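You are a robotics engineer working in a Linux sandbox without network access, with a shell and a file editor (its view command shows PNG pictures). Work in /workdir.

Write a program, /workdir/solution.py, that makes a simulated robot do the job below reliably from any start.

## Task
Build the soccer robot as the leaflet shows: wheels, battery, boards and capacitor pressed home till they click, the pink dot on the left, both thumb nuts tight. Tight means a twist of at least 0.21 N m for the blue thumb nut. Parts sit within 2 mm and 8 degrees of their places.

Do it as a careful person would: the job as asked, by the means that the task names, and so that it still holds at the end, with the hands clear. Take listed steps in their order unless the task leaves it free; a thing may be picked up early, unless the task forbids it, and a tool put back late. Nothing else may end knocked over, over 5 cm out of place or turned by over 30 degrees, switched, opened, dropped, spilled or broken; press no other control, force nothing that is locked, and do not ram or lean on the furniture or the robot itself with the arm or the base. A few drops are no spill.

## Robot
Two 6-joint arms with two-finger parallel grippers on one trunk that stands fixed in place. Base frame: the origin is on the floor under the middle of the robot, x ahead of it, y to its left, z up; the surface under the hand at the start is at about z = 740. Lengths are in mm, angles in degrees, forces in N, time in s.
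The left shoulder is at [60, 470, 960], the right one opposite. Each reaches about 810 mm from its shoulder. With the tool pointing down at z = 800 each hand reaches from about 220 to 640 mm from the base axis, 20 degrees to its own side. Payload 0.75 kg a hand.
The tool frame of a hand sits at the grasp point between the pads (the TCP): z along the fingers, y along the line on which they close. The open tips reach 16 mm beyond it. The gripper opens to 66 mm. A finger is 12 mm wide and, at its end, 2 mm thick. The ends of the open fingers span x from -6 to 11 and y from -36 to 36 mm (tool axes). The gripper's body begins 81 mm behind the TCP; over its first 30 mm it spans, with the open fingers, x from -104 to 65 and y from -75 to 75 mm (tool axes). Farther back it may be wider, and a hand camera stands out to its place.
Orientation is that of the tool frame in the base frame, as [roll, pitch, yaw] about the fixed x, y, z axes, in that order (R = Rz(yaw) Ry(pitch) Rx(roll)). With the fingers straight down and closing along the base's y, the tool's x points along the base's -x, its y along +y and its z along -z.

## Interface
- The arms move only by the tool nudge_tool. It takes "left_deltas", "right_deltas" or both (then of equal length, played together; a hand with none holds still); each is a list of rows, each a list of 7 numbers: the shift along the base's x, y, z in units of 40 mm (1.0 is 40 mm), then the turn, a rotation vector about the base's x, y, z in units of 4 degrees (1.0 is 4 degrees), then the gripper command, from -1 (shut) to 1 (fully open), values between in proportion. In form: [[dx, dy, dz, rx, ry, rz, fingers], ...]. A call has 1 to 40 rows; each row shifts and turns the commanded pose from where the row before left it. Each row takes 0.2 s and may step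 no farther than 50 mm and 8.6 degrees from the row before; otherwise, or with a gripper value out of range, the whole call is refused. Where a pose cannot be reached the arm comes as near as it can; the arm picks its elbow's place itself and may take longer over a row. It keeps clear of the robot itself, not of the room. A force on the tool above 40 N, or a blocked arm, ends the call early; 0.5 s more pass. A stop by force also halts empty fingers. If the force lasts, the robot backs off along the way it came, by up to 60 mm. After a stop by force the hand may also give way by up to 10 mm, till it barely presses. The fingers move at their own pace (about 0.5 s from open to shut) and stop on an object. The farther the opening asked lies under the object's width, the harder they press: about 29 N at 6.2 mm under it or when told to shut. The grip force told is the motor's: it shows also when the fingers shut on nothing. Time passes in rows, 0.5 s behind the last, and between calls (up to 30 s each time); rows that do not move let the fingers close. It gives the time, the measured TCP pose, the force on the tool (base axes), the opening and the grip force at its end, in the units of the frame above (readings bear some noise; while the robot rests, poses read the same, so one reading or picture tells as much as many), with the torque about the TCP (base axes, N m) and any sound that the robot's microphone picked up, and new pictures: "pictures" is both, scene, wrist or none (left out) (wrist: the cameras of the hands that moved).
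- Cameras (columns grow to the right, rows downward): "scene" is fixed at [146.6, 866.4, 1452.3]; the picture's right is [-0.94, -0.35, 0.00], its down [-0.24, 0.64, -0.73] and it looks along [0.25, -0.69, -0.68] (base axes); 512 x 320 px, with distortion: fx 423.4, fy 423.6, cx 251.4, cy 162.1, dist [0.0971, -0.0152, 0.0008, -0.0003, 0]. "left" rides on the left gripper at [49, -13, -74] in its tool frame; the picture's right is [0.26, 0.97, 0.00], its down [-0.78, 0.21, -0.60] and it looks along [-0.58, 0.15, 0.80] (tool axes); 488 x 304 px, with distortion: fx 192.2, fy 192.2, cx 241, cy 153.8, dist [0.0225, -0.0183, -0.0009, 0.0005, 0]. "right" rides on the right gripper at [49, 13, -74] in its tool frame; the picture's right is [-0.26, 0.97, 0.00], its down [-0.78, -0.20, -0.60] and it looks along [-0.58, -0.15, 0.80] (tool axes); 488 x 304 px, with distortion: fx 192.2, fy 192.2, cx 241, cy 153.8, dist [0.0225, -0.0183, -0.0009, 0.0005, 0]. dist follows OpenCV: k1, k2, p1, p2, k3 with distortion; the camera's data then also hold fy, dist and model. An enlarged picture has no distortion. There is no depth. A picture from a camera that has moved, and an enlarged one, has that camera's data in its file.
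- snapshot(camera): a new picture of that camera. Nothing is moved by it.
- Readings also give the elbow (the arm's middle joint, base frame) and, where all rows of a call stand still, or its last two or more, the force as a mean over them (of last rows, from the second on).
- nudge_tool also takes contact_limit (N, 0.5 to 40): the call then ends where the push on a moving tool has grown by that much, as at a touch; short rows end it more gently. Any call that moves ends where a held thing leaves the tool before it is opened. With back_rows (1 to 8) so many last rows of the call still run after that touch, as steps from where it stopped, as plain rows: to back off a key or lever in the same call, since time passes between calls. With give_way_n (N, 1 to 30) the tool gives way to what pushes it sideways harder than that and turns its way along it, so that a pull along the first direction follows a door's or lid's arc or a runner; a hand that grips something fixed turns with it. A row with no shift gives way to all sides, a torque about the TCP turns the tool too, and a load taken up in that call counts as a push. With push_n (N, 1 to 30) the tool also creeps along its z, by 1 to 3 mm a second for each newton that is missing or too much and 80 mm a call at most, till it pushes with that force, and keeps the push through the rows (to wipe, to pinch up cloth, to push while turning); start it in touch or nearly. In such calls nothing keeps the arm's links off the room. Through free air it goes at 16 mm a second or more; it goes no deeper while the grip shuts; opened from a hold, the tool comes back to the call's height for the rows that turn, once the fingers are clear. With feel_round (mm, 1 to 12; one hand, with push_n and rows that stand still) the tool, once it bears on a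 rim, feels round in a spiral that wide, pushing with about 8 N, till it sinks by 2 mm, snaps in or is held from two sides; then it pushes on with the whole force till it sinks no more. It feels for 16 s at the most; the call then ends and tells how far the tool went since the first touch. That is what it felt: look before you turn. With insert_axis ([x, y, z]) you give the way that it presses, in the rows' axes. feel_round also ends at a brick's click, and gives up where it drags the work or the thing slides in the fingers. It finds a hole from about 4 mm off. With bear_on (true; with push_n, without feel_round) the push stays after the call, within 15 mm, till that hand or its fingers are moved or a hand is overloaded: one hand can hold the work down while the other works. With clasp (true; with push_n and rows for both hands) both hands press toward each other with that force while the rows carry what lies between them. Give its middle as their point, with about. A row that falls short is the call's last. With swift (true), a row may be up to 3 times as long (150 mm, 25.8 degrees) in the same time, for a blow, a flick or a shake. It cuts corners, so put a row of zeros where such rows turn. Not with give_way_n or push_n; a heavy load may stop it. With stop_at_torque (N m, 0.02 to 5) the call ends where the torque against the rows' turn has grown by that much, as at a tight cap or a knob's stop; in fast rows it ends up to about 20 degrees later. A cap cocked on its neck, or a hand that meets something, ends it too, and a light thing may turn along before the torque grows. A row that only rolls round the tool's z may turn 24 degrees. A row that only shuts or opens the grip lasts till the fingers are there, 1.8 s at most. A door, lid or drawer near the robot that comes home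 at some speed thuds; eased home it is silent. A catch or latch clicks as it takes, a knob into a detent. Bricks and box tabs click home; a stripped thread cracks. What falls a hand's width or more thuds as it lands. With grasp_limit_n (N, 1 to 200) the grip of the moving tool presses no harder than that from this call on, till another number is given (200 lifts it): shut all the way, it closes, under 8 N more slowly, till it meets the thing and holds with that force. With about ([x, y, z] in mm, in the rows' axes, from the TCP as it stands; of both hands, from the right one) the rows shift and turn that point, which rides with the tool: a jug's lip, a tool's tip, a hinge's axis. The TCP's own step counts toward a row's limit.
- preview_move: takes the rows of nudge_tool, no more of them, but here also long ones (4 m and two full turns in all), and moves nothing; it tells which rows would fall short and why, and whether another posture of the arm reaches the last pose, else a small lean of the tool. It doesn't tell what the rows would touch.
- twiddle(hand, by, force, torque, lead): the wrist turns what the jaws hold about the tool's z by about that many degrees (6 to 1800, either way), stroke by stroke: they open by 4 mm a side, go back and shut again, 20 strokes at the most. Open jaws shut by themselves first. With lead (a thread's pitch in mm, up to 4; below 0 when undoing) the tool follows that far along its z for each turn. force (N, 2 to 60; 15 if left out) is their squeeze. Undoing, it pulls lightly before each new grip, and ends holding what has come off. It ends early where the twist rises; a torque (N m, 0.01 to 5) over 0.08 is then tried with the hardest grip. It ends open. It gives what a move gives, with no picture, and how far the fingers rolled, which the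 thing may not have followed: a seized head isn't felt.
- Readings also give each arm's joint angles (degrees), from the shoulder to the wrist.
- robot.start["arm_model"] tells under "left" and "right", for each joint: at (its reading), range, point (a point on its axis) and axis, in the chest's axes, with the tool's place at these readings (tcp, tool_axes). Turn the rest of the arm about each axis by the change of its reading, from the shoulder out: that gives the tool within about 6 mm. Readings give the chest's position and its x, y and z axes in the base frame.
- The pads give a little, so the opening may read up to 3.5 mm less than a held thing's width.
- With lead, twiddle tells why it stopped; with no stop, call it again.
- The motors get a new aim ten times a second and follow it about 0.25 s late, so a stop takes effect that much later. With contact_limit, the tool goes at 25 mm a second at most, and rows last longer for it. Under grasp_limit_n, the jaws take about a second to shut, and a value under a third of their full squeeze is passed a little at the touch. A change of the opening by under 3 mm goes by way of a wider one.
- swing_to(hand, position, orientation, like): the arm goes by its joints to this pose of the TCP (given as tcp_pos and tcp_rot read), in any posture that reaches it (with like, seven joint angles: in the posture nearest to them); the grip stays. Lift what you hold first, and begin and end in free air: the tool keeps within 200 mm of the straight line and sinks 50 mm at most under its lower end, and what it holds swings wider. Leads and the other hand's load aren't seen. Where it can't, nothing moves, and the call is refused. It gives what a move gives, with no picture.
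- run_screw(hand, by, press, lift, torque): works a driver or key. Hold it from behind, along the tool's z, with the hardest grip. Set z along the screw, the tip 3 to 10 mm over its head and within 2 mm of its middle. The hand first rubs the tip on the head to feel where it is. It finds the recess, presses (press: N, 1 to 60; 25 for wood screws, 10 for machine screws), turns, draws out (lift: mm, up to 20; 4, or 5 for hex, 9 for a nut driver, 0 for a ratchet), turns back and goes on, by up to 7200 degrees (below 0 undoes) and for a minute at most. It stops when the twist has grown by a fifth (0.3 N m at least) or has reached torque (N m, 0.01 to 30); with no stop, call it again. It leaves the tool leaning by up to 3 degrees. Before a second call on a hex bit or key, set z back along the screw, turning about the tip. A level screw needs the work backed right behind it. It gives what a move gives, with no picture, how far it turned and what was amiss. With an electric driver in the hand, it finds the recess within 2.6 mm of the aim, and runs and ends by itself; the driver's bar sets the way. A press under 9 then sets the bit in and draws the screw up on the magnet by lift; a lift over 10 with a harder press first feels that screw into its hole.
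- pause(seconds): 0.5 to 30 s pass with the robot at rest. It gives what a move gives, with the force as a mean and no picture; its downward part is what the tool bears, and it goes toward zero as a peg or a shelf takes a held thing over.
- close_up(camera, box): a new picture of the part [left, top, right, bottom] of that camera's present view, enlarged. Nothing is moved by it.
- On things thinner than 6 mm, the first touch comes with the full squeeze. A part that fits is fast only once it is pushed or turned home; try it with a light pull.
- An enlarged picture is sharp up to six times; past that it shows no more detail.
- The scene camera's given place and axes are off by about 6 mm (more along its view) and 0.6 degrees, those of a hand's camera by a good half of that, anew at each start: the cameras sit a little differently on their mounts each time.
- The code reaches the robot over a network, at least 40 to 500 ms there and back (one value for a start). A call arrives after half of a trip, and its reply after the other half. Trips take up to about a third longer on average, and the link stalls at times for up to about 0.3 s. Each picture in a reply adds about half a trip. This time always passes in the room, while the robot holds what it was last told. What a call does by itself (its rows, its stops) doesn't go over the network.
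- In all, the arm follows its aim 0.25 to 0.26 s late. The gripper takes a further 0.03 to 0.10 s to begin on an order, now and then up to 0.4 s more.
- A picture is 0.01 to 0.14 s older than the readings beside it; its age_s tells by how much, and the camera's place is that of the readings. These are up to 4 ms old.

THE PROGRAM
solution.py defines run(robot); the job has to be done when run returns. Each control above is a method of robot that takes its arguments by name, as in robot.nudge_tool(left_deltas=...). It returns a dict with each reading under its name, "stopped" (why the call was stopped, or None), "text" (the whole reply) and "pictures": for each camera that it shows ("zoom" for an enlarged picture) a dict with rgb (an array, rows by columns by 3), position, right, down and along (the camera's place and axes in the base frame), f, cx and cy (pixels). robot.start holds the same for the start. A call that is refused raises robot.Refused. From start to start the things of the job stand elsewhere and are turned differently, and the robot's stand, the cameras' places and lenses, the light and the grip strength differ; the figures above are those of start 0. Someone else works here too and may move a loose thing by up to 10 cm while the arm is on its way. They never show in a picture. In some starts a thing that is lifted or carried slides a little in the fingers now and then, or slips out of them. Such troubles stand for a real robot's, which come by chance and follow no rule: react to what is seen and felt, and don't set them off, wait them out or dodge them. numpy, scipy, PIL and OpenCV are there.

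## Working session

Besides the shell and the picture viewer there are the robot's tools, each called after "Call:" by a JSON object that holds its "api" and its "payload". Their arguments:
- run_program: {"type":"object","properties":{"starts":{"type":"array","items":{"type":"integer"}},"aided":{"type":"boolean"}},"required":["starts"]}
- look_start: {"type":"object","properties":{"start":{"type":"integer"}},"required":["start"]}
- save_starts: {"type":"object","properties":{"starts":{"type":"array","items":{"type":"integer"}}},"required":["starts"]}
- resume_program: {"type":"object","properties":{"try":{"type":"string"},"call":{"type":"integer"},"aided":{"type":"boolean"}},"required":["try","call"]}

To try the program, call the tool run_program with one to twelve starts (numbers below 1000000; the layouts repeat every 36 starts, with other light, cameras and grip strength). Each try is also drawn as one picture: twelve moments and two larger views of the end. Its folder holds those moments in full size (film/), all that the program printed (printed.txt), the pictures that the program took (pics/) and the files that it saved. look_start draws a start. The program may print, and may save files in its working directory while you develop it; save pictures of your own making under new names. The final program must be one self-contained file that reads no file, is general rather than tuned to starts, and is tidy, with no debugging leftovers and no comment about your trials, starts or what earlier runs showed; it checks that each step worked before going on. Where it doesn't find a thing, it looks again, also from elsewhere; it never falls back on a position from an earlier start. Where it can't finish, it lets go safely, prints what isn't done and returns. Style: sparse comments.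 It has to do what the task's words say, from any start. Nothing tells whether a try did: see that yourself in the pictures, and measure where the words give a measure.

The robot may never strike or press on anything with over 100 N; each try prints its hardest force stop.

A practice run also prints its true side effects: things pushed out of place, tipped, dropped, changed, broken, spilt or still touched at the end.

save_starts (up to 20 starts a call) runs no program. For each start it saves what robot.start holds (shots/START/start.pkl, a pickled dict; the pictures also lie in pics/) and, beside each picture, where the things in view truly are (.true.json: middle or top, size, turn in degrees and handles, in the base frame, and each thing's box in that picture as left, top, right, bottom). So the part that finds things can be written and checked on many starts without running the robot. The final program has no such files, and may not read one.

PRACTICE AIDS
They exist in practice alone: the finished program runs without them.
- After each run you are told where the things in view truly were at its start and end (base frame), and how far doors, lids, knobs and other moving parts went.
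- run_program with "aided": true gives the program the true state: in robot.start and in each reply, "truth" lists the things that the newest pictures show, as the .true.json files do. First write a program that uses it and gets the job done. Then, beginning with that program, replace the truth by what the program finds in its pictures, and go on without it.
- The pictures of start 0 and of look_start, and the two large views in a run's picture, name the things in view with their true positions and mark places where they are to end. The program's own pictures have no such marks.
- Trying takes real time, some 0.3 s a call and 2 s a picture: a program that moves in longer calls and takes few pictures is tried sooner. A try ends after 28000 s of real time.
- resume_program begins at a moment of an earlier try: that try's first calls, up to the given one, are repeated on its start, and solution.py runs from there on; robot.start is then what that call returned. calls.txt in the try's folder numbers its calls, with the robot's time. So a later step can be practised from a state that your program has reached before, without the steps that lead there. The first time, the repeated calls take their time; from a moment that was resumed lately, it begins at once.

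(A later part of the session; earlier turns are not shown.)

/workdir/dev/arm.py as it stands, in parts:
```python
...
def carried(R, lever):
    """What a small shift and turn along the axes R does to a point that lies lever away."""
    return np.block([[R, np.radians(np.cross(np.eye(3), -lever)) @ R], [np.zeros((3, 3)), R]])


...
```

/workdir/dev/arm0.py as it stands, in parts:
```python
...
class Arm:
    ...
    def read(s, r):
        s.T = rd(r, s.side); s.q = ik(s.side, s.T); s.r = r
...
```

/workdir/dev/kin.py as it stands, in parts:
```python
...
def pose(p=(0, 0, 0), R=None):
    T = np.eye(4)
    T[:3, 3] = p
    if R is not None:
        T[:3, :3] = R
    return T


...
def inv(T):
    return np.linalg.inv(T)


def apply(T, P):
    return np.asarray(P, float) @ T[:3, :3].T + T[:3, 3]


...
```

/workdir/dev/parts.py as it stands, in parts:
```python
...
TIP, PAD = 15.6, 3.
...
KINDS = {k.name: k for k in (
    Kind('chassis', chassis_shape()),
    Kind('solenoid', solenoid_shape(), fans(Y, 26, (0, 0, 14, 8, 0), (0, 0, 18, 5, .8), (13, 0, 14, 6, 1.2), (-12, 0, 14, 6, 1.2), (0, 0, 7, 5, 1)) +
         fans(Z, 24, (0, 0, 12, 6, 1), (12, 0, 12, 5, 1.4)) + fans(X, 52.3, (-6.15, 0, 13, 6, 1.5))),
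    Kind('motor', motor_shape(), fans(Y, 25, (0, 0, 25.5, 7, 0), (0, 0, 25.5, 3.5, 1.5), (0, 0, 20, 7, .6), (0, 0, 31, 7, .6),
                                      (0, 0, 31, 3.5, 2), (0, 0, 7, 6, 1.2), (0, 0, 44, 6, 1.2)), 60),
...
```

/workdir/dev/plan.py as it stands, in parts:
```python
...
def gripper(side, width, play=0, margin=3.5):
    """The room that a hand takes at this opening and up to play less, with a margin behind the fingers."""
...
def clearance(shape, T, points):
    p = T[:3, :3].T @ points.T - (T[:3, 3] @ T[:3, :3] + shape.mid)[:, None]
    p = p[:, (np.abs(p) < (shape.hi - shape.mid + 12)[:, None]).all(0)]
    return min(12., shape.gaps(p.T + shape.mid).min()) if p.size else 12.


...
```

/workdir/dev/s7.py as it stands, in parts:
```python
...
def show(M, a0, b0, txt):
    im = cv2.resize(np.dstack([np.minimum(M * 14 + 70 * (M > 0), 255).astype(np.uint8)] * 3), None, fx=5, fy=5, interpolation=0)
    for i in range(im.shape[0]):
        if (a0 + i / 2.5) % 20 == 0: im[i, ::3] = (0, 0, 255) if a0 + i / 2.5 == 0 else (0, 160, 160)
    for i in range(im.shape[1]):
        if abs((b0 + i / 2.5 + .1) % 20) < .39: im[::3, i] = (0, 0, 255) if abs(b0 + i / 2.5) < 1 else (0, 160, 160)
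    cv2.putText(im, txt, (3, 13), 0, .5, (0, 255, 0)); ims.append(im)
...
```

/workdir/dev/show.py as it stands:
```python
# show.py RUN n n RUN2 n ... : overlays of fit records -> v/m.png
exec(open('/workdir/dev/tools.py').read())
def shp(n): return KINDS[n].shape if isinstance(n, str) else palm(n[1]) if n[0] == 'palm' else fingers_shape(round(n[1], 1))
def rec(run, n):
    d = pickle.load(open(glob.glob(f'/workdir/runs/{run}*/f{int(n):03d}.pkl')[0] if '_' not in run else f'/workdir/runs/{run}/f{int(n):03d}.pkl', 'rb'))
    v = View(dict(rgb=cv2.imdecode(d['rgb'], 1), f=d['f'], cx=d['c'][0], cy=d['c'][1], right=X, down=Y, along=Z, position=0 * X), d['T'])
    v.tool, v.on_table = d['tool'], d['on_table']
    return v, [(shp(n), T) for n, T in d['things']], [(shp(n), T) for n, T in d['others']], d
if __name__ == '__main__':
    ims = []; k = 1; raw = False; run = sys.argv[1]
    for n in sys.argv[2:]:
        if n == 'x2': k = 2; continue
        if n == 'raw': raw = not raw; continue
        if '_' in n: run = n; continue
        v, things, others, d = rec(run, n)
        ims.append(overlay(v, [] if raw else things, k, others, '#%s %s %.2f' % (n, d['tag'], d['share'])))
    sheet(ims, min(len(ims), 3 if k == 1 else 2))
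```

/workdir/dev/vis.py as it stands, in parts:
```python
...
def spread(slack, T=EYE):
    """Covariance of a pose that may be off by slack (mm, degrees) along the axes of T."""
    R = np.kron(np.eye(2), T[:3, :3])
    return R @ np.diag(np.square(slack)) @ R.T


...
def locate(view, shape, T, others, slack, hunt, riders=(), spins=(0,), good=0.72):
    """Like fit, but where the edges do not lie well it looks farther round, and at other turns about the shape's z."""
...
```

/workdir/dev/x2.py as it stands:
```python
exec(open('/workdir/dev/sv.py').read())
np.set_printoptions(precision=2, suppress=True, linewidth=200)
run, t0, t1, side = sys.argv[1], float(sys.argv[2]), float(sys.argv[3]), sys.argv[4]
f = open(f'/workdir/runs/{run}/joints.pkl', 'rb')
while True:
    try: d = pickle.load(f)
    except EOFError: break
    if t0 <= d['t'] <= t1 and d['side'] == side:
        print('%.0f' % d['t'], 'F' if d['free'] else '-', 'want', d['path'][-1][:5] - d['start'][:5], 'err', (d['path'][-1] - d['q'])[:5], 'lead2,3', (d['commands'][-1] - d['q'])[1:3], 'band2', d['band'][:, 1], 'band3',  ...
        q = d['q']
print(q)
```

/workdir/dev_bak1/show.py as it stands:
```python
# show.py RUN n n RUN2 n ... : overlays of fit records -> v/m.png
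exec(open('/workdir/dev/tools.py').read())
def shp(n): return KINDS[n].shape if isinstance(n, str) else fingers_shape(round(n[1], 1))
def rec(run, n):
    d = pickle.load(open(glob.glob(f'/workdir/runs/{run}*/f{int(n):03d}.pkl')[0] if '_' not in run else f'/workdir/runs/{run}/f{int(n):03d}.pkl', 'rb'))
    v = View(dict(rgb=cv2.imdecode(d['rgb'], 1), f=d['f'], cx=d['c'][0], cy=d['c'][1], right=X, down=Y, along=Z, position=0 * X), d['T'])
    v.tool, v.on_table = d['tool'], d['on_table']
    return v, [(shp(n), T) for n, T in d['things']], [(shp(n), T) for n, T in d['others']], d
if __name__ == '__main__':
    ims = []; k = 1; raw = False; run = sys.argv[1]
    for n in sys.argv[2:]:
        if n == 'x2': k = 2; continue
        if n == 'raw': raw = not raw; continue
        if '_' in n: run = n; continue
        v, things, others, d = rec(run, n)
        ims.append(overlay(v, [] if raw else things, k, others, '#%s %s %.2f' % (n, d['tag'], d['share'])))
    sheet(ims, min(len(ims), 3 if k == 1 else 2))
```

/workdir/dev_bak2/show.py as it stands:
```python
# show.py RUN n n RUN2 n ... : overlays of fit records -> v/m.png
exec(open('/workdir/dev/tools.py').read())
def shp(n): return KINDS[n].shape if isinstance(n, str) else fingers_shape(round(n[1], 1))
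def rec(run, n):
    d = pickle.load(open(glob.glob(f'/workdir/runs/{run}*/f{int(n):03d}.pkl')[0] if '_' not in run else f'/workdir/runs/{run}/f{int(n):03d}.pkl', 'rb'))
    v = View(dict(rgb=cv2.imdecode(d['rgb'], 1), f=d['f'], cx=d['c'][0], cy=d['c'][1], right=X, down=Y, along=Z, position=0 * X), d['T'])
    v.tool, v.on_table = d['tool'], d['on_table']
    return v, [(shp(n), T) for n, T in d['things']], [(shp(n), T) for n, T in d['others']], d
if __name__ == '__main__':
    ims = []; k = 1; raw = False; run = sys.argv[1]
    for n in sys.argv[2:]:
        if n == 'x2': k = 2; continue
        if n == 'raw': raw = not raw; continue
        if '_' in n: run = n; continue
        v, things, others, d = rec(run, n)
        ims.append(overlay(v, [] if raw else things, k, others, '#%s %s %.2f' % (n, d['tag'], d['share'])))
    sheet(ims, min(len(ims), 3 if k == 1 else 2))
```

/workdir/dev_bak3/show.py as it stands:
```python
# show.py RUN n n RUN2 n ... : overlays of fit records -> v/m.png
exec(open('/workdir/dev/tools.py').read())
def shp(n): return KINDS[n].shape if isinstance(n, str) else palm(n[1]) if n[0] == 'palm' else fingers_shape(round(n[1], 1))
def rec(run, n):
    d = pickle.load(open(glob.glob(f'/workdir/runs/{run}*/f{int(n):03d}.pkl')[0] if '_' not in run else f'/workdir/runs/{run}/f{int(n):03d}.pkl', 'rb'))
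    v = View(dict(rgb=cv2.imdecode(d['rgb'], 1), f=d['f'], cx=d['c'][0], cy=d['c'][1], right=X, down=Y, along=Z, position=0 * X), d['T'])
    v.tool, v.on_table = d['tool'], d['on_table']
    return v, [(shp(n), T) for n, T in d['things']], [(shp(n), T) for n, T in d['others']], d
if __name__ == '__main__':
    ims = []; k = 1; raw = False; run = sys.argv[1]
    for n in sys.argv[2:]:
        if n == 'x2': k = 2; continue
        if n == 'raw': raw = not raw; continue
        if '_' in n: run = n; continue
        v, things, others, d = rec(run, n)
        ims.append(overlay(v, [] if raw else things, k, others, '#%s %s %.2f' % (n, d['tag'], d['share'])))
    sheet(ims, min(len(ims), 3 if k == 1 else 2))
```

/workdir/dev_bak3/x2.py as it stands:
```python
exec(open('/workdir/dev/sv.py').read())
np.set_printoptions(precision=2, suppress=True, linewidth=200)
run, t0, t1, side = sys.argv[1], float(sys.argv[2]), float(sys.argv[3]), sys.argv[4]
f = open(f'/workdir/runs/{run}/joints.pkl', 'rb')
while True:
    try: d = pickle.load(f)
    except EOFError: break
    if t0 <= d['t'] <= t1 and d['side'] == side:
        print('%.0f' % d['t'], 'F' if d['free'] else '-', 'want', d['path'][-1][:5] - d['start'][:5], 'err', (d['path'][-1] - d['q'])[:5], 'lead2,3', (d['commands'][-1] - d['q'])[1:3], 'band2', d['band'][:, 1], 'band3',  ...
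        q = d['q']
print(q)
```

```bash
cd /workdir; W=175 ./tl 044_start78 866 975 "sight"; ./py dev/x2.py 044_start78 925 951 right
```

```text
867 WAY wheel right 5.9 True None [-0.6 0 -0.8 9.8 0 16. ]
882 #167 find 0.91 [-0.3 -1.1 -1.1] [-0.3 -0.1 -0.3] sd 0.29 
884 #168 find 0.87 [-0.1 -0.5 0.2] [0 -0.1 0 ] sd 0.24 
887 gripped wheel 53.8 55.5 [0.3 -1.8 0.5 -0.3 0.2 -0.3]
890 #169 find 0.89 [-0.2 0.7 0.6] [-0.4 -0.3 10.8] sd 0.51 
890 WAY wheel right 4.3 True None [-0.5 0.3 -0.8 7.4 -4.7 14.8]
900 #171 find 0.71 [1.6 0.6 0.6] [-3.3 1.6 0.8] sd 1.56 
900 aim [10.5 16.5 0.3 3.1 -2.2 -0.7] [2.9 2.1 1.7 1.8 1.6 2.4]
900 watch 13 2.9 (np.float64(1.6), np.float64(1.2), array([9., -164., -96.]))
910 #173 find 0.76 [0.9 1.1 -0.1] [-0.6 0.2 3.5] sd 1.34 
910 #175 find 0.88 [-3.1 1.4 -2.3] [-2.3 1.5 4.4] sd 0.58 
910 news [-3.1 1.5 -2.3 -2.2 1.7 4.4] 13.1 [-0.1 0.5 -0.3 -2.3 2.3 4.9]
910 aim [13. 12. 0.8 5.9 -4.1 -7.9] [0.3 1.3 0.8 0.5 0.4 0.6]
913 near 11.7 [0.1 -0.1 1.5] [0 -0.4 0 ] [-3.4 -6.3 4.5]
913 #177 find 0.83 [-0.4 -0.2 0 ] [0.5 -0.5 0.6] sd 0.75 
913 #179 find 0.85 [-2.2 -1.5 -2.5] [-0.5 -0.2 -0.6] sd 0.56 
913 news [-2.2 -1.5 -2.5 -0.3 0.2 -0.6] 2.3 [-0.1 -0.1 -0.1 -0.6 0.6 0 ]
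913 aim [7.4 8.8 0.5 0.4 -0.3 -0.3] [0.3 1. 0.6 0.5 0.4 0.6]
916 near 5.3 [0.3 -0.2 -0.4] [0 -0.1 0.2] [-4.6 -6.9 3.4]
917 near 2.3 [0.4 -0.3 -0.6] [0 0 0.] [-6.4 -5.9 4. ]
918 down 9.8 10.3 [0.4 -0.3 -0.4 0 0.1 0 ] [-5.9 -6.1 3.8] 
919 down 7.3 6.7 [0 0 -0.2 -0.1 0.2 0.1] [-5.8 -7.2 4.6] 
920 down 4.2 4.0 [-0.3 0.2 -0.4 0.1 0.1 0.1] [-6.4 -5.7 4.1] 
922 down 1.5 2.1 [-0.4 0.3 -0.4 0.3 0.1 0.2] [-10.7 -12.1 6.9] 
923 down -1.0 1.2 [0 0 -0.1 0.2 -0.1 0.2] [-20.2 -19.7 12. ] 
924 down -3.3 0.9 [0 0 0 0.3 -0.1 0.3] [-24.5 -23.9 14.6] 
924 #181 find 0.82 [0.1 0.1 0.1] [0.4 -0.5 0.4] sd 0.73 
924 #183 find 0.81 [-2.7 -2.3 -2.6] [-0.3 -0.3 -0.8] sd 0.65 
924 news [-2.8 -2.2 -2.6 -0.1 0 -0.8] 4.9 [-0.3 -0.2 -0.1 -0.3 0.3 -0.1]
924 aim [-0.6 0.4 -0.1 0.1 -0.1 0.1] [0.3 0.8 0.5 0.7 0.5 0.6]
924 left 2.0 [-0.6 0.4 -0.1 0.1 -0.1 0.1] [-24.5 -23.9 14.6] 
926 push 6 [1.9 0.2 -0.2 0.7 0 -0.1] [-13.6 -13.1 -2.6] None
928 push 9 [2. 0 -0.3 0.7 0 -0.2] [-14.6 -17.5 -0.8] None
929 push 12 [1.9 -0.2 -0.5 1.1 0 -0.3] [-18.1 -19.1 -2.8] None
933 #185 find 0.84 [0.2 0.1 0.1] [-0.1 0.2 0 ] sd 0.76 
933 #187 find 0.85 [-0.1 -3.7 -2.7] [0 -0.1 0.4] sd 0.52 
933 news [-0.1 -3.7 -2.7 0.1 0 0.4] 3.8 [-0.1 -0.1 0 -0.2 0.2 0 ]
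933 aim [10.5 15. 0.6 1.3 -0.9 -1.1] [0.3 0.9 0.6 0.5 0.4 0.6]
936 near 11.5 [0.8 -0.5 1.1] [-0.1 -0.4 0 ] [-3.6 -7.1 4.1]
936 #189 find 0.78 [0.1 0.1 0.1] [0.1 -0.2 0 ] sd 0.79 
936 #191 find 0.87 [-0.7 -2.1 -2.6] [0.3 -0.4 0.2] sd 0.5 
936 news [-0.7 -2.1 -2.6 0.3 -0.2 0.2] 2.5 [-0.1 -0.1 0 -0.2 0.1 0.1]
936 aim [7.4 9.4 1.6 -0.1 0 -0.3] [0.3 0.9 0.6 0.5 0.4 0.6]
938 near 5.5 [0.2 -0.1 0.6] [0 -0.1 0.3] [-5. -7.2 3.5]
939 near 1.8 [0.2 -0.1 -0.1] [0 -0.1 0 ] [-6.1 -6.4 4.3]
940 down 9.3 9.4 [0.2 -0.2 0.3 0 -0.1 0 ] [-5.5 -7.4 3.4] 
942 down 6.8 7.2 [-0.1 0.1 0.6 0 -0.2 0.1] [-5.1 -6.5 4.4] 
943 down 4.3 5.3 [0.3 -0.2 0.3 0.1 -0.2 0.3] [-4.2 -7. 3.6] 
944 down 1.8 1.9 [1. -0.7 0.3 0.1 -0.2 0 ] [-5.9 -6.7 3.9] 
945 down -0.7 1.4 [0.9 -0.6 0.5 0.3 -0.3 0.2] [-13.8 -14.6 7.7] 
946 ~ stopped in row 2 (right hand): the force on the tool passed its limit at 40 N (the readings are from after the stop); the commanded pose is now the measured one
946 down -3.1 1.1 [0.7 -0.5 0.6 0.5 -0.1 0.4] [-7.8 -7. 6.5] 
946 TROUBLE the right arm was stopped: stopped in row 2 (right hand): the force on the tool passed its limit at 40 N (the readings are from after the stop); the commanded pose
950 ~ heard: snap
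951 WAY wheel right 9.4 True None [-0.6 0.2 -0.8 8.6 -2.5 17.1]
970 ~ stopped in row 33 (right hand): the held thing left the tool; the commanded pose is now the measured one
970 TROUBLE the wheel slipped out
971 ~ stopped in row 1 (right hand): the held thing left the tool; the commanded pose is now the measured one
933 - want [-0.1  -3.17  7.83 -5.2   2.87] err [-0.05 -0.13  0.44 -0.45  0.4 ] lead2,3 [-2.8   0.26] band2 [-2.67 -0.44] band3 [-0.74 -0.18] [ 4.  7. -8.]
936 F want [ 0.43  1.19 -1.65  0.91  1.37] err [-0.05 -0.07  0.21 -0.32  0.41] lead2,3 [-0.52 -0.53] band2 [-2.7  -0.45] band3 [-0.74 -0.18] [-4. -7.  4.]
938 F want [ 0.03  0.43 -1.66  1.75 -0.67] err [-0.11 -0.15  0.28 -0.66  0.01] lead2,3 [-0.64 -0.43] band2 [-2.75 -0.49] band3 [-0.71 -0.16] [-5. -7.  4.]
939 F want [-0.12  0.19 -0.65 -0.05 -0.35] err [-0.03 -0.06  0.2  -0.25  0.17] lead2,3 [-0.59 -0.47] band2 [-2.81 -0.54] band3 [-0.67 -0.13] [-6. -6.  4.]
940 - want [-0.03  0.3  -0.66  0.3  -0.14] err [-0.03 -0.    0.02 -0.15  0.07] lead2,3 [-0.54 -0.63] band2 [-2.82 -0.54] band3 [-0.65 -0.1 ] [-6. -7.  3.]
942 - want [-0.03  0.27 -0.66  0.3  -0.17] err [ 0.02 -0.   -0.02 -0.15  0.1 ] lead2,3 [-0.55 -0.67] band2 [-2.83 -0.54] band3 [-0.65 -0.1 ] [-5. -6.  4.]
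943 - want [ 0.03  0.28 -0.71  0.31 -0.13] err [-0.15  0.08 -0.06 -0.81 -0.06] lead2,3 [-0.47 -0.71] band2 [-2.84 -0.55] band3 [-0.65 -0.1 ] [-4. -7.  4.]
944 - want [-0.14  0.36 -0.75 -0.34 -0.3 ] err [-0.16  0.03  0.05 -0.57  0.09] lead2,3 [-0.52 -0.6 ] band2 [-2.85 -0.55] band3 [-0.65 -0.1 ] [-6. -7.  4.]
945 - want [-0.16  0.32 -0.65 -0.1  -0.14] err [-0.2   0.23 -0.33 -0.87 -0.01] lead2,3 [-0.33 -0.97] band2 [-2.86 -0.56] band3 [-0.65 -0.1 ] [-14. -15.   8.]
946 - want [-0.2   0.51 -1.01 -0.4  -0.24] err [-0.31  0.38 -0.79 -0.98 -0.48] lead2,3 [-0.19 -1.43] band2 [-2.86 -0.56] band3 [-0.65 -0.1 ] [-8. -7.  6.]
950 - want [-0.04 -3.16  7.8  -5.07  2.7 ] err [0.15 0.9  0.7  0.17 0.29] lead2,3 [-1.83  0.59] band2 [-2.75 -0.51] band3 [-0.65 -0.11] [ 6.  7. -7.]
[  53.25   42.58  102.9  -125.41   36.8   111.65]
```

```bash
cd /workdir; W=175 ./tl 044_start74 282 358 | head -30; grep -a "sight" runs/044_start74/log.txt | awk '$1>=370 && $1<=495' | cut -c1-100; ./py dev/show.py 044_start74 57 58 66 83 106 114 130 132 136
```

```text
282 #42 sight 0.87 [1.5 0.7 0.7] [0 0.2 0.6] sd 0.16 
282 #43 find 0.76 [-0.9 1.6 -3. ] [-3.1 3.1 2. ] sd 0.76 
282 after [-0.9 1.6 -3. -3. 3.1 2. ] [0.7 0.5 0.7 0.7 0.8 0.5]
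282 #44 sight 0.91 [0.6 -0.7 1.1] [0 0.2 0.6] sd 0.14 
282 #45 find 0.80 [1.1 -1.1 1.6] [0.6 -0.9 -0.9] sd 1.16 
282 after [0.1 0.5 -1.4 -2.4 2.2 1.1] [0.3 0.3 0.7 1.2 1.2 0.5]
282 SAVED 20 call 193 min 8 cpu 40 rss 322
282 WAY motor left 6.0 None right [0 0 -1. 3. 0 34.1]
310 #46 find 0.79 [0.6 -0.6 -0.5] [0.1 0 0 ] sd 5.0 
311 #47 find 0.83 [-0.1 0.2 0.1] [0.1 0 0 ] sd 2.0 
314 gripped motor 23.8 25 [-1. 0.1 -0.9 -0.1 0.2 0 ]
316 #48 find 0.86 [0 0.1 -0.1] [0 0.1 0 ] sd 1.0 
316 WAY motor left 6.1 None right [0 0 -1. 4. -0.1 35.1]
343 #49 find 0.39 [0.1 -0.3 -0.2] [-0.2 0 0.2] sd 0.8 
343 #50 find 0.39 [2.6 -2.7 2.8] [2.1 -1.5 -0.8] sd 1.57 
343 #51 find 0.45 [0 0.7 -0.2] [-0.5 0.1 0.2] sd 0.75 
343 #52 find 0.31 [3.4 -2.6 3.2] [-0.8 -0.7 1.4] sd 1.67 
343 #53 find 0.46 [0.3 -0.2 0.1] [0.5 0.4 -0.7] sd 0.84 
343 #54 find 0.35 [3.9 -4.6 2.9] [2.1 -0.1 -1.7] sd 1.69 
343 #55 find 0.35 [-0.2 -0.3 -0.3] [0.5 0.2 -0.6] sd 0.91 
343 #56 meet 0.59 [0.3 -1.1 -1. ] [-0.3 -1.1 -1.8] sd 1.39 
346 #57 meet 0.61 [-0.3 -0.3 0.6] [-0.3 -0.1 -0.4] sd 0.85 
349 taken 23.4 25 [-0.6 0.6 -1.1 -0.3 0 -0.2]
358 #58 find 0.51 [-0.4 0.5 0.8] [-0.9 1.1 -0.8] sd 0.8 
358 #59 find 0.47 [-0.5 0.9 0.9] [-4.6 5.1 -2.5] sd 1.37 
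358 #60 find 0.38 [-0.3 0.3 0.4] [1.6 -1.8 0.6] sd 1.39 
358 #61 find 0.38 [-4.9 -3. 1.7] [1.2 -0.1 -0.1] sd 1.72 
358 #62 find 0.30 [-0.3 -0.1 -0.2] [0.4 -0.5 -0.1] sd 1.3 
358 #63 find 0.31 [-5.2 -4.7 0 ] [0 -0.7 0.2] sd 1.84 
358 #64 find 0.33 [0.3 0.5 0.3] [-0.2 0.2 -0.1] sd 1.16 
372 #65 sight 0.80 moved [0.3 0.4 0.5] [-0.3  0.2  0.5] sd 0.22 
381 #73 sight 0.79 moved [0.7 0.4 0.9] [-0.2  0.1  0.6] sd 0.22 
381 #81 sight 0.69 moved [-0.3 -0.6 -0.5] [-0.   0.1  0.7] sd 0.18 
384 #89 sight 0.73 moved [0.8 0.3 0.5] [-0.2  0.3  0.6] sd 0.21 
384 #97 sight 0.70 moved [-0.4 -0.7 -0.6] [-0.   0.1  0.7] sd 0.19 
398 #105 sight 0.73 moved [-0.2  1.   1.3] [-0.8 -0.  -0.5] sd 0.33 
398 #107 sight 0.70 moved [-1.  -0.1  0.2] [-0.8 -0.5 -0.3] sd 0.22 
411 #109 sight 0.73 moved [-0.8  2.3  2.3] [-1.2 -0.2 -0.4] sd 0.42 
411 #111 sight 0.71 moved [-1.3  1.1  0.5] [-1.2 -0.9 -0.3] sd 0.25 
413 #113 sight 0.82 moved [0.2 1.  0.5] [-0.3  0.1 -0.4] sd 0.31 
413 #115 sight 0.72 moved [-0.6  0.2 -0.6] [-0.   0.1 -0.2] sd 0.19 
415 #117 sight 0.81 moved [0.5 0.7 0.5] [-0.4  0.2 -0.3] sd 0.43 
415 #119 sight 0.71 moved [-0.7  0.1 -0.7] [-0.   0.1 -0.2] sd 0.2 
419 #121 sight 0.85 moved [0.2 0.8 0.4] [-0.4  0.2 -0.3] sd 0.4 
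419 #123 sight 0.72 moved [-0.7 -0.1 -0.7] [ 0.   0.1 -0.2] sd 0.19 
421 #125 sight 0.83 moved [0.3 0.6 0.2] [-0.4  0.3 -0.4] sd 0.44 
421 #127 sight 0.72 moved [-0.7  0.  -0.6] [-0.   0.1 -0.2] sd 0.19 
433 #129 sight 0.85 moved [-0.3  1.6  1.9] [-1.  -0.1 -0.7] sd 0.4 
433 #131 sight 0.70 moved [-1.3  0.8  0.3] [-0.9 -0.7 -0.5] sd 0.22 
445 #133 sight 0.45 moved [-0.   0.1  7.2] [-1.8 -0.3 -1. ] sd 0.97 
445 #135 sight 0.31 moved [-2.8  3.   6.1] [-1.3 -0.8 -1. ] sd 0.49 
451 #137 sight 0.22 moved [-0.8 -0.4 -0.8] [ 0.1  0.2 -0.2] sd 0.48 
451 #138 sight 0.20 moved [ 0.1  0.3 -0.6] [ 0.1 -0.1  0.5] sd 0.66 
462 #139 sight 0.17 moved [0.2 0.4 0.4] [-0.2  0.3  0.2] sd 0.42 
478 #140 sight 0.22 moved [-0.   0.3  0.3] [-0.5 -0.3  0.1] sd 0.35 
492 #141 sight 0.26 moved [ 3.4  1.7 -1.6] [ 0.4 -0.4 -1.4] sd 0.35 
```

View /workdir/v/m.png

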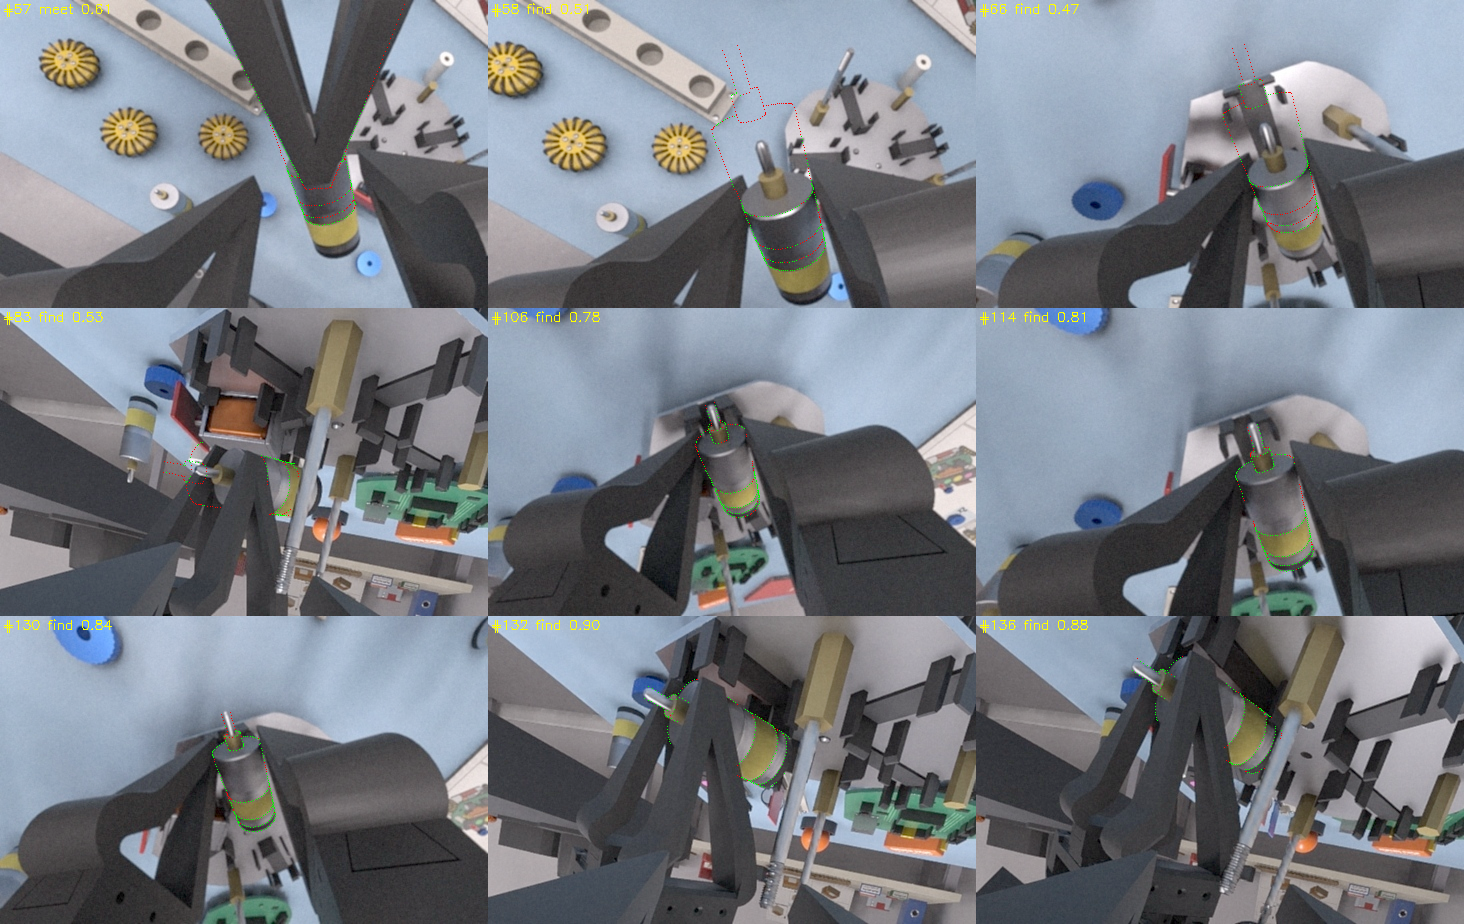

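```bash
cd /workdir; cat > dev/x4.py <<'EOF'
import sys; sys.argv=['x']
exec(open('/workdir/dev/show.py').read().split("if __name__")[0])
for n in (130, 134):
    v, things, others, d = rec('044_start74', n)
    print([o[0] for o in d['others']])
    C = [T for nme, T in d['others'] if nme == 'chassis'][0]
    M = d['things'][0][1]
    print('motor in chassis', (inv(C) @ M)[:3].round(2)); print('grip', (inv(M) @ v.tool)[:3].round(2))
    for dz in (0, -3, -6, -10, -15):
        print(dz, clearance(gripper('right', 24), pose(Z * dz) @ v.tool, apply(C, KINDS['chassis'].points)), clearance(KINDS['motor'].shape, pose(Z * dz) @ M, apply(C, KINDS['chassis'].points)))
EOF
./py dev/x4.py; sed -n 1,263p dev/parts.py
```

```text
['chassis', 'deck', 'bar', 'wheel', 'battery', 'nut', 'nut', 'motor', 'motor', 'red', 'blue', 'spacer', 'spacer', 'capacitor', 'solenoid', ('fingers', np.float64(33.900000000000006)), ('fingers', np.float64(23.0))]
motor in chassis [[  0.8    0.18  -0.58 -15.51]
 [  0.56   0.16   0.82  26.02]
 [  0.24  -0.97   0.02  27.16]]
grip [[-0.02  1.   -0.    0.18]
 [-0.07  0.    1.   -5.09]
 [ 1.    0.02  0.07 44.87]]


# ---------------------------------------------------------------- the parts, each in a frame of its own (mm)

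TABLE = 740.
PLATE = 34.5
CRADLES = (45, -45, 125, -125)
RODS = ((5, 66), (5, -66))
ROD_TOP = 95.
DECK_TOP = 30.5
NUT_SEAT = DECK_TOP + 48
TIP, PAD = 15.6, 3.
SOCKETS = {'red': (50, 26, 20.3), 'blue': (50, -28, 14.3), 'capacitor': (-44, 26, 8.3)}


def polygon(r, n, phase=0.):
    a = np.radians(np.arange(n) * 360 / n + phase)
    return np.c_[r * np.cos(a), r * np.sin(a)]


def wall(s, a, b, at, thick, height, T=EYE):
    """A black wall from x=a to b with its inner face at y=at and a lead-in along its top."""
    section = ((at, 0), (at + thick, 0), (at + thick, height), (at + 0.75 * thick, height), (at, height - 1.9))
    s.hull([(x, y, z) for x in (a, b) for y, z in section], 'black', T)


def chassis_shape():
    s = Shape()
    half = [(-73, 50), (-20.3, 86.9), (0, 90), (18, 88), (34, 83), (83, 34), (88, 18)]
    s.prism(half + [(90, 0)] + [(x, -y) for x, y in half], -4, 0, 'plate', edges=False)
    for a in CRADLES:
        T = spin(Z, a - 90)
        s.box(-8, 8, 29.2, 80.6, 0, 0.5, 'mat', T)
        wall(s, -7, 7, 29.2, -2.6, 17.5, T)
        for k in (1, -1):
            for u in (36.5, 73.5):
                wall(s, u - 3.4, u + 3.4, k * 13.1, k * 2.6, 17.4, spin(Z, a))
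            wall(s, k * 5.2, k * 12.8, 80.6, 2.6, 15.2, T)
    wall(s, -15.9, 15.9, 27.7, -2.6, 8.7, spin(Z, 90))
    for k in (1, -1):
        wall(s, -35.8, -27.7, k * 13.35, k * 2.6, 8.5)
        wall(s, -68.3, -60.2, k * 13.35, k * 2.6, 8.5)
        wall(s, k * 4.6, k * 15.9, 68.3, 2.6, 8.7, spin(Z, 90))
    for x, y in RODS:
        s.prism(polygon(6.95, 6), 0, 26.5, 'brass', pose((x, y, 0)))
        s.cyl(3, 26.5, ROD_TOP - 1.5, 'steel', pose((x, y, 0)), 's')
    s.prism(polygon(5.15, 6), 0, 26.5, 'brass', pose((70, 0, 0)))
    return s.done()


def deck_shape():
    s = Shape()
    a = np.linspace(-1, 1, 41) * np.arccos(-66 / 82)
    rim = np.c_[82 * np.cos(a), 82 * np.sin(a)]
    s.prism(rim, -4, 0, 'green', edges=False)
    s.segs += [np.c_[rim[[i - 1, i]], [0, 0]] for i in range(len(rim))]
    pocket = pose((5, 0, 0))
    wall(s, -19, 19, 35.3, 2.7, 11, pocket)
    for k in (1, -1):
        s.dot(3.4, 5, 66 * k, 0, 'hole')
        wall(s, k * 6.5, k * 19, -35.3, -2.7, 11, pocket)
        for j in (1, -1):
            wall(s, j * 15.1, j * 35.3, 16.3, 2.7, 11, pocket @ spin(Z, 90 * k))
    s.box(-2, 12, -45, -40.2, 0, 9.9, 'yellow')
    for x, y, half in SOCKETS.values():
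        T = spin(Z, -90, (x, y, 0))
        wall(s, -half - 2.6, half + 2.6, 3.3, 2.6, 8.7, T)
        for k in (1, -1):
            wall(s, k * 3.2, k * (half + 2.6), -3.3, -2.6, 8.7, T)
            wall(s, -3.3, 3.3, k * half, k * 2.6, 8.7, pose((x, y, 0)))
    s.box(-54, -30, -36.2, -11.8, 0, 2, 'steel', edges=False)
    for k in range(-3, 4):
        s.box(-54, -30, -24.85 + 3.8 * k, -23.15 + 3.8 * k, 2, 16, 'steel', edges=abs(k) == 3)
    for x, y, a, b in ((69, 14, 3, 6), (70, -12, 4, 4), (31, 59, 5, 3), (-25.5, 51.5, 4.5, 4.5), (-27.8, 4.5, 6, 3.5),
                       (-29, -51, 3, 5), (30, -58, 4, 4)):
        s.box(x - a, x + a, y - b, y + b, 0, 1.2, 'mat')
    return s.done()


def finger_points(width, k):
    return [(x, k * (width / 2 + y), z) for xs, ys, z in (((-1.05, 8.75), (-0.08, 1.94), TIP), ((-20, 21.1), (4.92, 24.7), -42))
            for x in xs for y in ys]


@lru_cache(64)
def fingers_shape(width):
    s = Shape()
    for k in (1, -1):
        s.hull(finger_points(width, k), 'finger')
        s.cyl(9.5, 5.5, 27, 'finger', spin(X, -90 * k, (21.2, k * width / 2, -56.7)), '')
        s.hull([(x, k * (width / 2 + y), z) for x, z in ((-20, -42), (21.1, -42), (-27, -62), (26, -50), (-22, -85), (26, -85))
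                for y in (5.5, 27)], 'finger', edges=False)
    return s.done()


def motor_shape():
    s = Shape()
    s.cyl(12.25, 0, 4, 'black')
    s.cyl(12.3, 4, 10.4, 'steel', edges='s')
    s.cyl(12.45, 10.4, 23.8, 'yellow')
    s.cyl(12.3, 23.8, 31, 'steel', edges='s')
    s.cyl(12.5, 31, 50, 'steel', edges='ts')
    s.cyl(4, 50, 57, 'brass')
    s.cyl(2, 57, 68, 'steel', edges='s')
    return s.done()


def wheel_shape():
    s = Shape()
    s.hull([(x, y, 8 + k * h) for r, h in ((24.8, 3), (11, 5.5)) for x, y in polygon(r, 16) for k in (1, -1)], 'yellow', edges=False)
    for a in np.arange(16) * 22.5:
        T = spin(Z, a) @ spin(X, 90, (20.1, 0, 8))
        s.cyl(7.8, -0.75, 0.75, 'black', T)
        s.cyl(5.4, -1.85, 1.85, 'black', T, 'bt')
        s.box(11.15, 16, -1.6, 1.6, 2.4, 13.6, 'black', spin(Z, a))
    for z in (2, 14):
        s.dot(2, 0, 0, z, 'hole')
    return s.done()


def solenoid_shape():
    s = Shape()
    s.box(-20, 20, -13, 13, 0, 24, 'steel')
    s.box(-32.3, -29.4, -25.8, 25.8, 3, 21, 'red')
    s.cyl(3, -29.4, -20, 'steel', spin(Y, 90, (0, 0, 12)), 's')
    return s.done()


def battery_shape():
    s = Shape()
    s.box(-16, 16, -35, 35, 0, 26, 'orange')
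    s.box(-6, 6, -40.3, -35, 0.2, 19.8, 'yellow')
    return s.done()


def plug_shape(half, edges):
    s = Shape()
    s.box(-3, 3, -half, half, 0, 12, 'black', edges=edges)
    s.box(-5, -3, -2.8, 2.8, 0, 10, 'black', edges=edges)
    return s


def board_shape(colour):
    half = 24 if colour == 'red' else 18
    s = plug_shape(half - 4, False)
    s.box(-3, 3, 4 - half, half - 4, 9, 12, 'black')
    s.box(-0.8, 0.8, -half, half, 12, 48, colour)
    if colour == 'red':
        for y in (-16.5, -5.5, 5.5, 16.5):
            s.box(-3, -0.8, y - 4.5, y + 4.5, 28.3, 39.2, 'black')
        s.box(-3.8, -0.8, -16, 16, 18.7, 22.8, 'steel')
    else:
        s.box(-2.2, -0.8, 1.2, 14, 24.7, 37.3, 'black')
        s.box(-3.4, -0.8, -15.1, -3.1, 20.6, 38.3, 'steel')
    return s.done()


def capacitor_shape(with_plug=True):
    s = plug_shape(8, with_plug)
    s.cyl(11, 12, 15, 'black', edges='bs')
    s.cyl(10.8, 15, 43.5, 'black', edges='s')
    s.cyl(9.5, 43.5, 45, 'black', edges='')
    s.dot(8.6, 0, 0, 45, 'steel')
    return s.done()


def spacer_shape():
    s = Shape()
    s.cyl(9, 0.1, 39.9, 'nylon', edges='s')
    for z, out in ((0, -1), (40, 1)):
        s.dot(9, 0, 0, z - 0.1 * out, 'white')
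        s.dot(3.5, 0, 0, z, 'hole')
    return s.done()


def bar_shape():
    s = Shape()
    s.box(-22, 22, -82, 82, 0, 8, 'black')
    for y, r, colour in ((34, 13, 'pink'), (0, 15, 'yellow'), (-34, 13, 'lime')):
        s.dot(r, 0, y, 8, colour)
    return s.done()


def nut_shape():
    s = Shape()
    s.cyl(7, 0.1, 5, 'blue', edges='')
    s.cyl(13.8, 5.1, 13.9, 'blue', edges='s')
    for r, z in ((13.8, 13.9), (13.8, 5.1), (7, 0.1)):
        s.dot(r, 0, 0, z, 'sheen' if z > 1 else 'nylon')
    for z in (0, 14):
        s.dot(3.2, 0, 0, z, 'hole')
    return s.done()


def fan(centre, axis, width, past, cost=0., step=10):
    """Grips that close along axis on centre, coming from all round, with the tips going past the centre."""
    out = []
    for a in range(0, 360, step):
        z = turn(axis * a) @ (-Z if abs(axis[2]) < 0.5 else X)
        for y in (axis, -axis):
            x = np.cross(y, z)
            out.append((pose(centre + (past - TIP) * z - PAD * x, np.c_[x, y, z]), width, cost))
    return out


def resting(shape, R):
    """The pose, turned by R, in which the shape lies on z = 0 with its middle over the origin."""
    low = (np.vstack(shape.corners) @ R[2]).min()
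    return pose((*-(R @ shape.mid)[:2], -low), R)


UP, OVER, SIDE = (0, 0, 0), (180, 0, 0), (0, 90, 0)
RESTS = {'motor': [UP, SIDE], 'wheel': [UP, OVER], 'battery': [UP, OVER, SIDE, (0, -90, 0)], 'spacer': [UP, SIDE],
         'capacitor': [UP, SIDE], 'red': [UP, (0, 93, 0), (0, -93, 0)], 'blue': [UP, (0, 93, 0), (0, -93, 0)], 'nut': [UP, OVER], 'bar': [UP, OVER]}
PARKINGS = {'motor': [(0, 4), (1, 6)], 'spacer': [(0, 4), (1, 8)], 'capacitor': [(0, 9)], 'red': [], 'blue': [], 'deck': [(0, 7)]}


class Kind:
    """A sort of part: its shape, its grips (tool poses in its frame) and the turns that leave it the same."""

    def __init__(self, name, shape, grips=(), turns=1, ends_alike=False):
        self.name, self.shape, self.round = name, shape, turns > 1
        self.points = shape.surface(2.5)
        self.bounds = Shape()
        self.bounds.box(*np.c_[shape.lo, shape.hi].ravel(), 'any')
        self.bounds.done()
        self.lead = 12.5 if name == 'motor' else shape.mid[2] - shape.lo[2]
        self.grips, self.widths, self.costs = (np.array([g[k] for g in grips]) for k in range(3))
        self.same = np.array([spin(Z, a) for a in np.arange(turns) * 360 / turns])
        self.rests = [resting(shape, turn(v)) for v in RESTS.get(name, [(0, 0, 0)])]
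        self.parkings = [(self.rests[k], cost) for k, cost in PARKINGS.get(name, [(0, 4)])]
        if ends_alike:
            self.same = np.vstack([self.same, self.same @ spin(X, 180, 2 * shape.mid)])


def fans(axis, width, *spots, step=10):
    return [g for *centre, past, cost in spots for g in fan(centre, axis, width, past, cost, step)]


def board_grips(half):
    return (fans(X, 1.6, (0, 0, 38, 8, 0), (0, 0, 43, 4.5, 1)) + fans(X, 1.6, *((0, k * (half - 7), 42, 5, 1.5) for k in (1, -1)), step=5) +
            fans(Y, 2 * half, (0, 0, 37, 7, 0.5), (0, 0, 43, 5, 1), (0, 0, 19, 5, 1.2)) + fans(Y, 2 * half - 8, (0, 0, 6, 4, 1.5)))


KINDS = {k.name: k for k in (
    Kind('chassis', chassis_shape()),
    Kind('solenoid', solenoid_shape(), fans(Y, 26, (0, 0, 14, 8, 0), (0, 0, 18, 5, .8), (13, 0, 14, 6, 1.2), (-12, 0, 14, 6, 1.2), (0, 0, 7, 5, 1)) +
         fans(Z, 24, (0, 0, 12, 6, 1), (12, 0, 12, 5, 1.4)) + fans(X, 52.3, (-6.15, 0, 13, 6, 1.5))),
    Kind('motor', motor_shape(), fans(Y, 25, (0, 0, 25.5, 7, 0), (0, 0, 25.5, 3.5, 1.5), (0, 0, 20, 7, .6), (0, 0, 31, 7, .6),
                                      (0, 0, 31, 3.5, 2), (0, 0, 7, 6, 1.2), (0, 0, 44, 6, 1.2)), 60),
    Kind('wheel', wheel_shape(), fans(Y, 55.5, (0, 0, 8, 5.5, 0), (0, 0, 9, 4, .6)) + fans(Z, 16, (19, 0, 8, 8, 2.5), (21, 0, 8, 5, 3)), 60),
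    Kind('deck', deck_shape(), fans(X, 38, (5, 25, 6.5, 4, 0), (5, -25, 6.5, 4, 0)) + fans(X, 24, (-42, -24, 10, 6, 1)) +
         fans(Y, 24.4, (-42, -24, 10, 6, 1)) + [g for x, y, half in SOCKETS.values() for g in fans(Y, 2 * half + 5.2, (x, y, 5.5, 3, 2))] +
         fans(Z, 4, *((x, y, -2, 6, 2) for x, y in polygon(68, 12, 15)), step=30)),
    Kind('battery', battery_shape(), fans(X, 32, *((0, y, 16, 8 - abs(y) / 14, min(abs(y) / 12, 1.2)) for y in (0, 8, -8, 28, -28))) +
         fans(Z, 26, *((0, y, 13, 8, 1) for y in (0, 24, -24)))),
    Kind('capacitor', capacitor_shape(), [g for a in range(0, 180, 15) for g in fans(turn(Z * a) @ Y, 22, (0, 0, 36, 7, 0), (0, 0, 20, 6, .7), step=15)]),
    Kind('blue', board_shape('blue'), board_grips(18)),
    Kind('red', board_shape('red'), board_grips(24)),
    Kind('spacer', spacer_shape(), fans(Y, 18, (0, 0, 32, 7, 0), (0, 0, 20, 7, 0), (0, 0, 8, 7, 0)), 36, True),
    Kind('bar', bar_shape(), fans(X, 44, *((0, y, 4, 6, abs(y) / 25) for y in (0, 25, -25, 48, -48))) + fans(Z, 8, *((0, y, 4, 8, 2) for y in (50, -50)), step=30)),
    Kind('nut', nut_shape(), fans(Y, 28, (0, 0, 9.5, 4.5, 0), (0, 0, 9.5, 2.5, 2)), 36))}
CAN = capacitor_shape(False)Traceback (most recent call last):
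  File "/workdir/dev/x4.py", line 10, in <module>
    print(dz, clearance(gripper('right', 24), pose(Z * dz) @ v.tool, apply(C, KINDS['chassis'].points)), clearance(KINDS['motor'].shape, pose(Z * dz) @ M, apply(C, KINDS['chassis'].points)))
                                                                                                         ~~~~~~~~~^^^^^^^^^^^^^^^^^^^^^^^^^^^^^^^^^^^^^^^^^^^^^^^^^^^^^^^^^^^^^^^^^^^^^^^^^^^
  File "/workdir/dev/plan.py", line 52, in clearance
    return min(12., shape.gaps(p.T + shape.mid).min()) if p.size else 12.
                    ~~~~~~~~~~^^^^^^^^^^^^^^^^^
  File "/workdir/dev/vis.py", line 122, in gaps
    return np.min([(planes.reshape(-1, 4) @ P).reshape(*planes.shape[:2], -1).max(1).min(0) for planes, _ in self.groups], 0)
           ~~~~~~^^^^^^^^^^^^^^^^^^^^^^^^^^^^^^^^^^^^^^^^^^^^^^^^^^^^^^^^^^^^^^^^^^^^^^^^^^^^^^^^^^^^^^^^^^^^^^^^^^^^^^^^^^^^
    return _wrapreduction(a, np.minimum, 'min', axis, None, out,
                          keepdims=keepdims, initial=initial, where=where)
    return ufunc.reduce(obj, axis, dtype, out, **passkwargs)
           ~~~~~~~~~~~~^^^^^^^^^^^^^^^^^^^^^^^^^^^^^^^^^^^^^
ValueError: zero-size array to reduction operation minimum which has no identity
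```

```bash
cd /workdir; grep -n "def locate" -A32 dev/vis.py; cat > dev/x4.py <<'EOF'
import sys; sys.argv=['x']
exec(open('/workdir/dev/show.py').read().split("if __name__")[0])
for n in (49, 58, 66, 74, 90):
    v, things, others, d = rec('044_start74', n)
    T, tool, shape = d['T0'], v.tool, things[0][0]
    pads = apply(tool, (PAD, 0, TIP - 4))
    lever = carried(np.eye(3), apply(T, shape.mid) - pads)
    slack = lever @ spread((1.5, .4, 1.5, 1, 4, 1), tool) @ lever.T
    out = []
    for x, z in ((0, 0), (0, 6), (0, 12), (0, -6), (7, 0), (-7, 0), (14, 0), (-14, 0), (21, 0), (-21, 0)):
        U = pose(tool[:3, :3] @ (x, 0, z)) @ T
        F, share, cov = locate(v, shape, U, others, slack, 8)
        out.append('%d,%d: %.2f %s' % (x, z, share, ((apply(F, shape.mid) - apply(T, shape.mid)) @ tool[:3, :3]).round()))
    print(n, ' | '.join(out))
EOF
./py dev/x4.py
```

```text
358:def locate(view, shape, T, others, slack, hunt, riders=(), spins=(0,), good=0.72):
359-    """Like fit, but where the edges do not lie well it looks farther round, and at other turns about the shape's z."""
360-    cov = slack if np.ndim(slack) == 2 else spread(slack)
361-    reach = float(np.clip(1.3 * np.sqrt(np.diag(cov)[:3].max()), 2, 6))
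362-    best = T, 0., cov
363-    for far, a in [(0, 0), *((hunt, a) for a in spins)]:
364-        found = fit([view], shape, T @ spin(Z, a), others, cov * (1 + 3 * (far > 0)), reach, far, riders)
365-        if found[1] > best[1] + 0.03:
366-            best = found
367-        if best[1] > good:
368-            break
369-    return best
49 0,0: 0.42 [-1. -1. -1.] | 0,6: 0.40 [-3. -0.  5.] | 0,12: 0.44 [-2.  1.  9.] | 0,-6: 0.43 [-1. -1. -5.] | 7,0: 0.39 [ 5.  1. -4.] | -7,0: 0.25 [-7. -0. -0.] | 14,0: 0.27 [13. -0.  1.] | -14,0: 0.36 [-11.   0.   1.] | 21,0: 0.17 [19. -1.  2.] | -21,0: 0.21 [-21.  -0.   0.]
58 0,0: 0.50 [ 1. -0. -1.] | 0,6: 0.45 [-1. -0. -0.] | 0,12: 0.35 [-4. -1.  7.] | 0,-6: 0.39 [-1.  0. -5.] | 7,0: 0.50 [ 2. -0. -2.] | -7,0: 0.44 [-13.   0.  -4.] | 14,0: 0.42 [14. -0. -1.] | -14,0: 0.48 [-17.   0.  -3.] | 21,0: 0.40 [15.  0. -2.] | -21,0: 0.87 [-24.  -1.  -0.]
66 0,0: 0.46 [ 0. -0. -0.] | 0,6: 0.41 [ 1. -1.  3.] | 0,12: 0.25 [ 2. -1. 13.] | 0,-6: 0.45 [ 1.  1. -4.] | 7,0: 0.34 [11.  0.  2.] | -7,0: 0.52 [-14.   1.  -4.] | 14,0: 0.37 [14.  0.  0.] | -14,0: 0.58 [-18.   0.  -2.] | 21,0: 0.31 [20.  0. -0.] | -21,0: 0.61 [-21.  -0.  -0.]
74 0,0: 0.42 [-2.  0.  0.] | 0,6: 0.32 [0. 0. 6.] | 0,12: 0.32 [-0. -0. 12.] | 0,-6: 0.40 [ 1.  0. -6.] | 7,0: 0.33 [10.  0.  3.] | -7,0: 0.38 [-7. -0. -0.] | 14,0: 0.36 [14.  0. -0.] | -14,0: 0.51 [-17.   0.  -2.] | 21,0: 0.30 [20.  0. -0.] | -21,0: 0.62 [-24.   0.  -0.]
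90 0,0: 0.50 [-6. -0. -5.] | 0,6: 0.50 [ 2. -1.  6.] | 0,12: 0.52 [ 0. -1. 10.] | 0,-6: 0.53 [-6.  1. -9.] | 7,0: 0.48 [ 8. -0.  1.] | -7,0: 0.63 [-13.   0.  -3.] | 14,0: 0.41 [10. -0. -2.] | -14,0: 0.78 [-15.  -0.  -1.] | 21,0: 0.39 [20. -0. -1.] | -21,0: 0.48 [-21.  -0.  -0.]
```

```bash
cd /workdir; cat > /tmp/a.py <<'EOF'
import glob,re
for f in sorted(glob.glob('/workdir/runs/04[34]_start*/log.txt')):
    part=None; sights=[]; t0=None
    for l in open(f, errors='ignore'):
        w=l.split()
        if len(w)<3: continue
        if w[1]=='WAY': part=w[2]
        if w[2]=='sight':
            if w[0]!=t0: sights=[]; t0=w[0]
            sights.append(float(w[3]))
        if w[1]=='left' and t0==w[0] and max(sights)<0.6 and part in ('motor','solenoid','wheel'): print(f[14:26], w[0], part, w[2], sights)
EOF
python3 /tmp/a.py; for r in 86 91; do ./sm 044_start$r 70 | grep -v "^.*\]$" | head -30; done
```

```text
044_start74/ 445 motor 8.0 [0.45, 0.31]
044_start74/ 648 motor 12.0 [0.2, 0.22]
044_start74/ 657 motor 11.7 [0.17, 0.22]
044_start74/ 676 motor 11.0 [0.19, 0.21]
044_start74/ 688 motor 11.2 [0.2, 0.2]
044_start74/ 707 motor 11.1 [0.14, 0.21]
044_start74/ 720 motor 11.4 [0.15, 0.2]
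044_start74/ 769 motor 0.2 [0.15, 0.12]
   189 HEMMED
189:solL(11.2) 
   233 TROUBLE the solenoid is not where it was
   301 refound solenoid 6 (array([602.6, -28.5, 752. ]), np.float64(0.71), array([0., 0., 1.]))
369:motL-hand(6.0) 408:motL-hand(6.0) 452:motR(2.2) 
   545 TROUBLE the motor does not sit in its place
826:motL-park(13.6) 870:motL(4.5) 883:motL(3.1) 
   930 TROUBLE the left arm was stopped: stopped in row 2 (left hand): the force on the tool passed its limit at 
933:motL(12.0) 
   971 TROUBLE the left arm was stopped: stopped in row 5 (left hand): the force on the tool passed its limit at 
975:motL(14.8) 
   998 TROUBLE a short step leaves the reach of the arm
1126:wheL(4.5) 1147:wheL(2.8) 
   1254 TROUBLE the left arm was stopped: stopped in row 3 (left hand): the force on the tool passed its limit at
1600:batR(0.2) 1619:batR(0.2) 
   1672 TROUBLE a short step leaves the reach of the arm
1681:batR-park(9.3) 1711:batL(0.3) 
   1730 TROUBLE the left arm was stopped: out of reach
1736:batL(1.5) 
   1746.2 ENOUGH TROUBLE the left arm was stopped: out of reach
   276 HEMMED
934:wheR(6.8) 964:wheR(4.7) 
   1101 TROUBLE the wheel does not go in
   2335 TROUBLE the right arm was stopped: stopped in row 15 (right hand): the force on the tool passed its limit
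   2356 TROUBLE the right arm was stopped: stopped in row 16 (right hand): the force on the tool passed its limit
   2428 TROUBLE the right arm was stopped: stopped in row 17 (right hand): the force on the tool passed its limit
   2450 TROUBLE the right arm was stopped: stopped in row 17 (right hand): the force on the tool passed its limit
   2471 TROUBLE the right arm was stopped: stopped in row 18 (right hand): the force on the tool passed its limit
   2493 TROUBLE the right arm was stopped: stopped in row 16 (right hand): the force on the tool passed its limit
   2548 TROUBLE the right arm was stopped: stopped in row 17 (right hand): the force on the tool passed its limit
   2569.2 ENOUGH TROUBLE the right arm was stopped: stopped in row 18 (right hand): the force on the tool passed 
```

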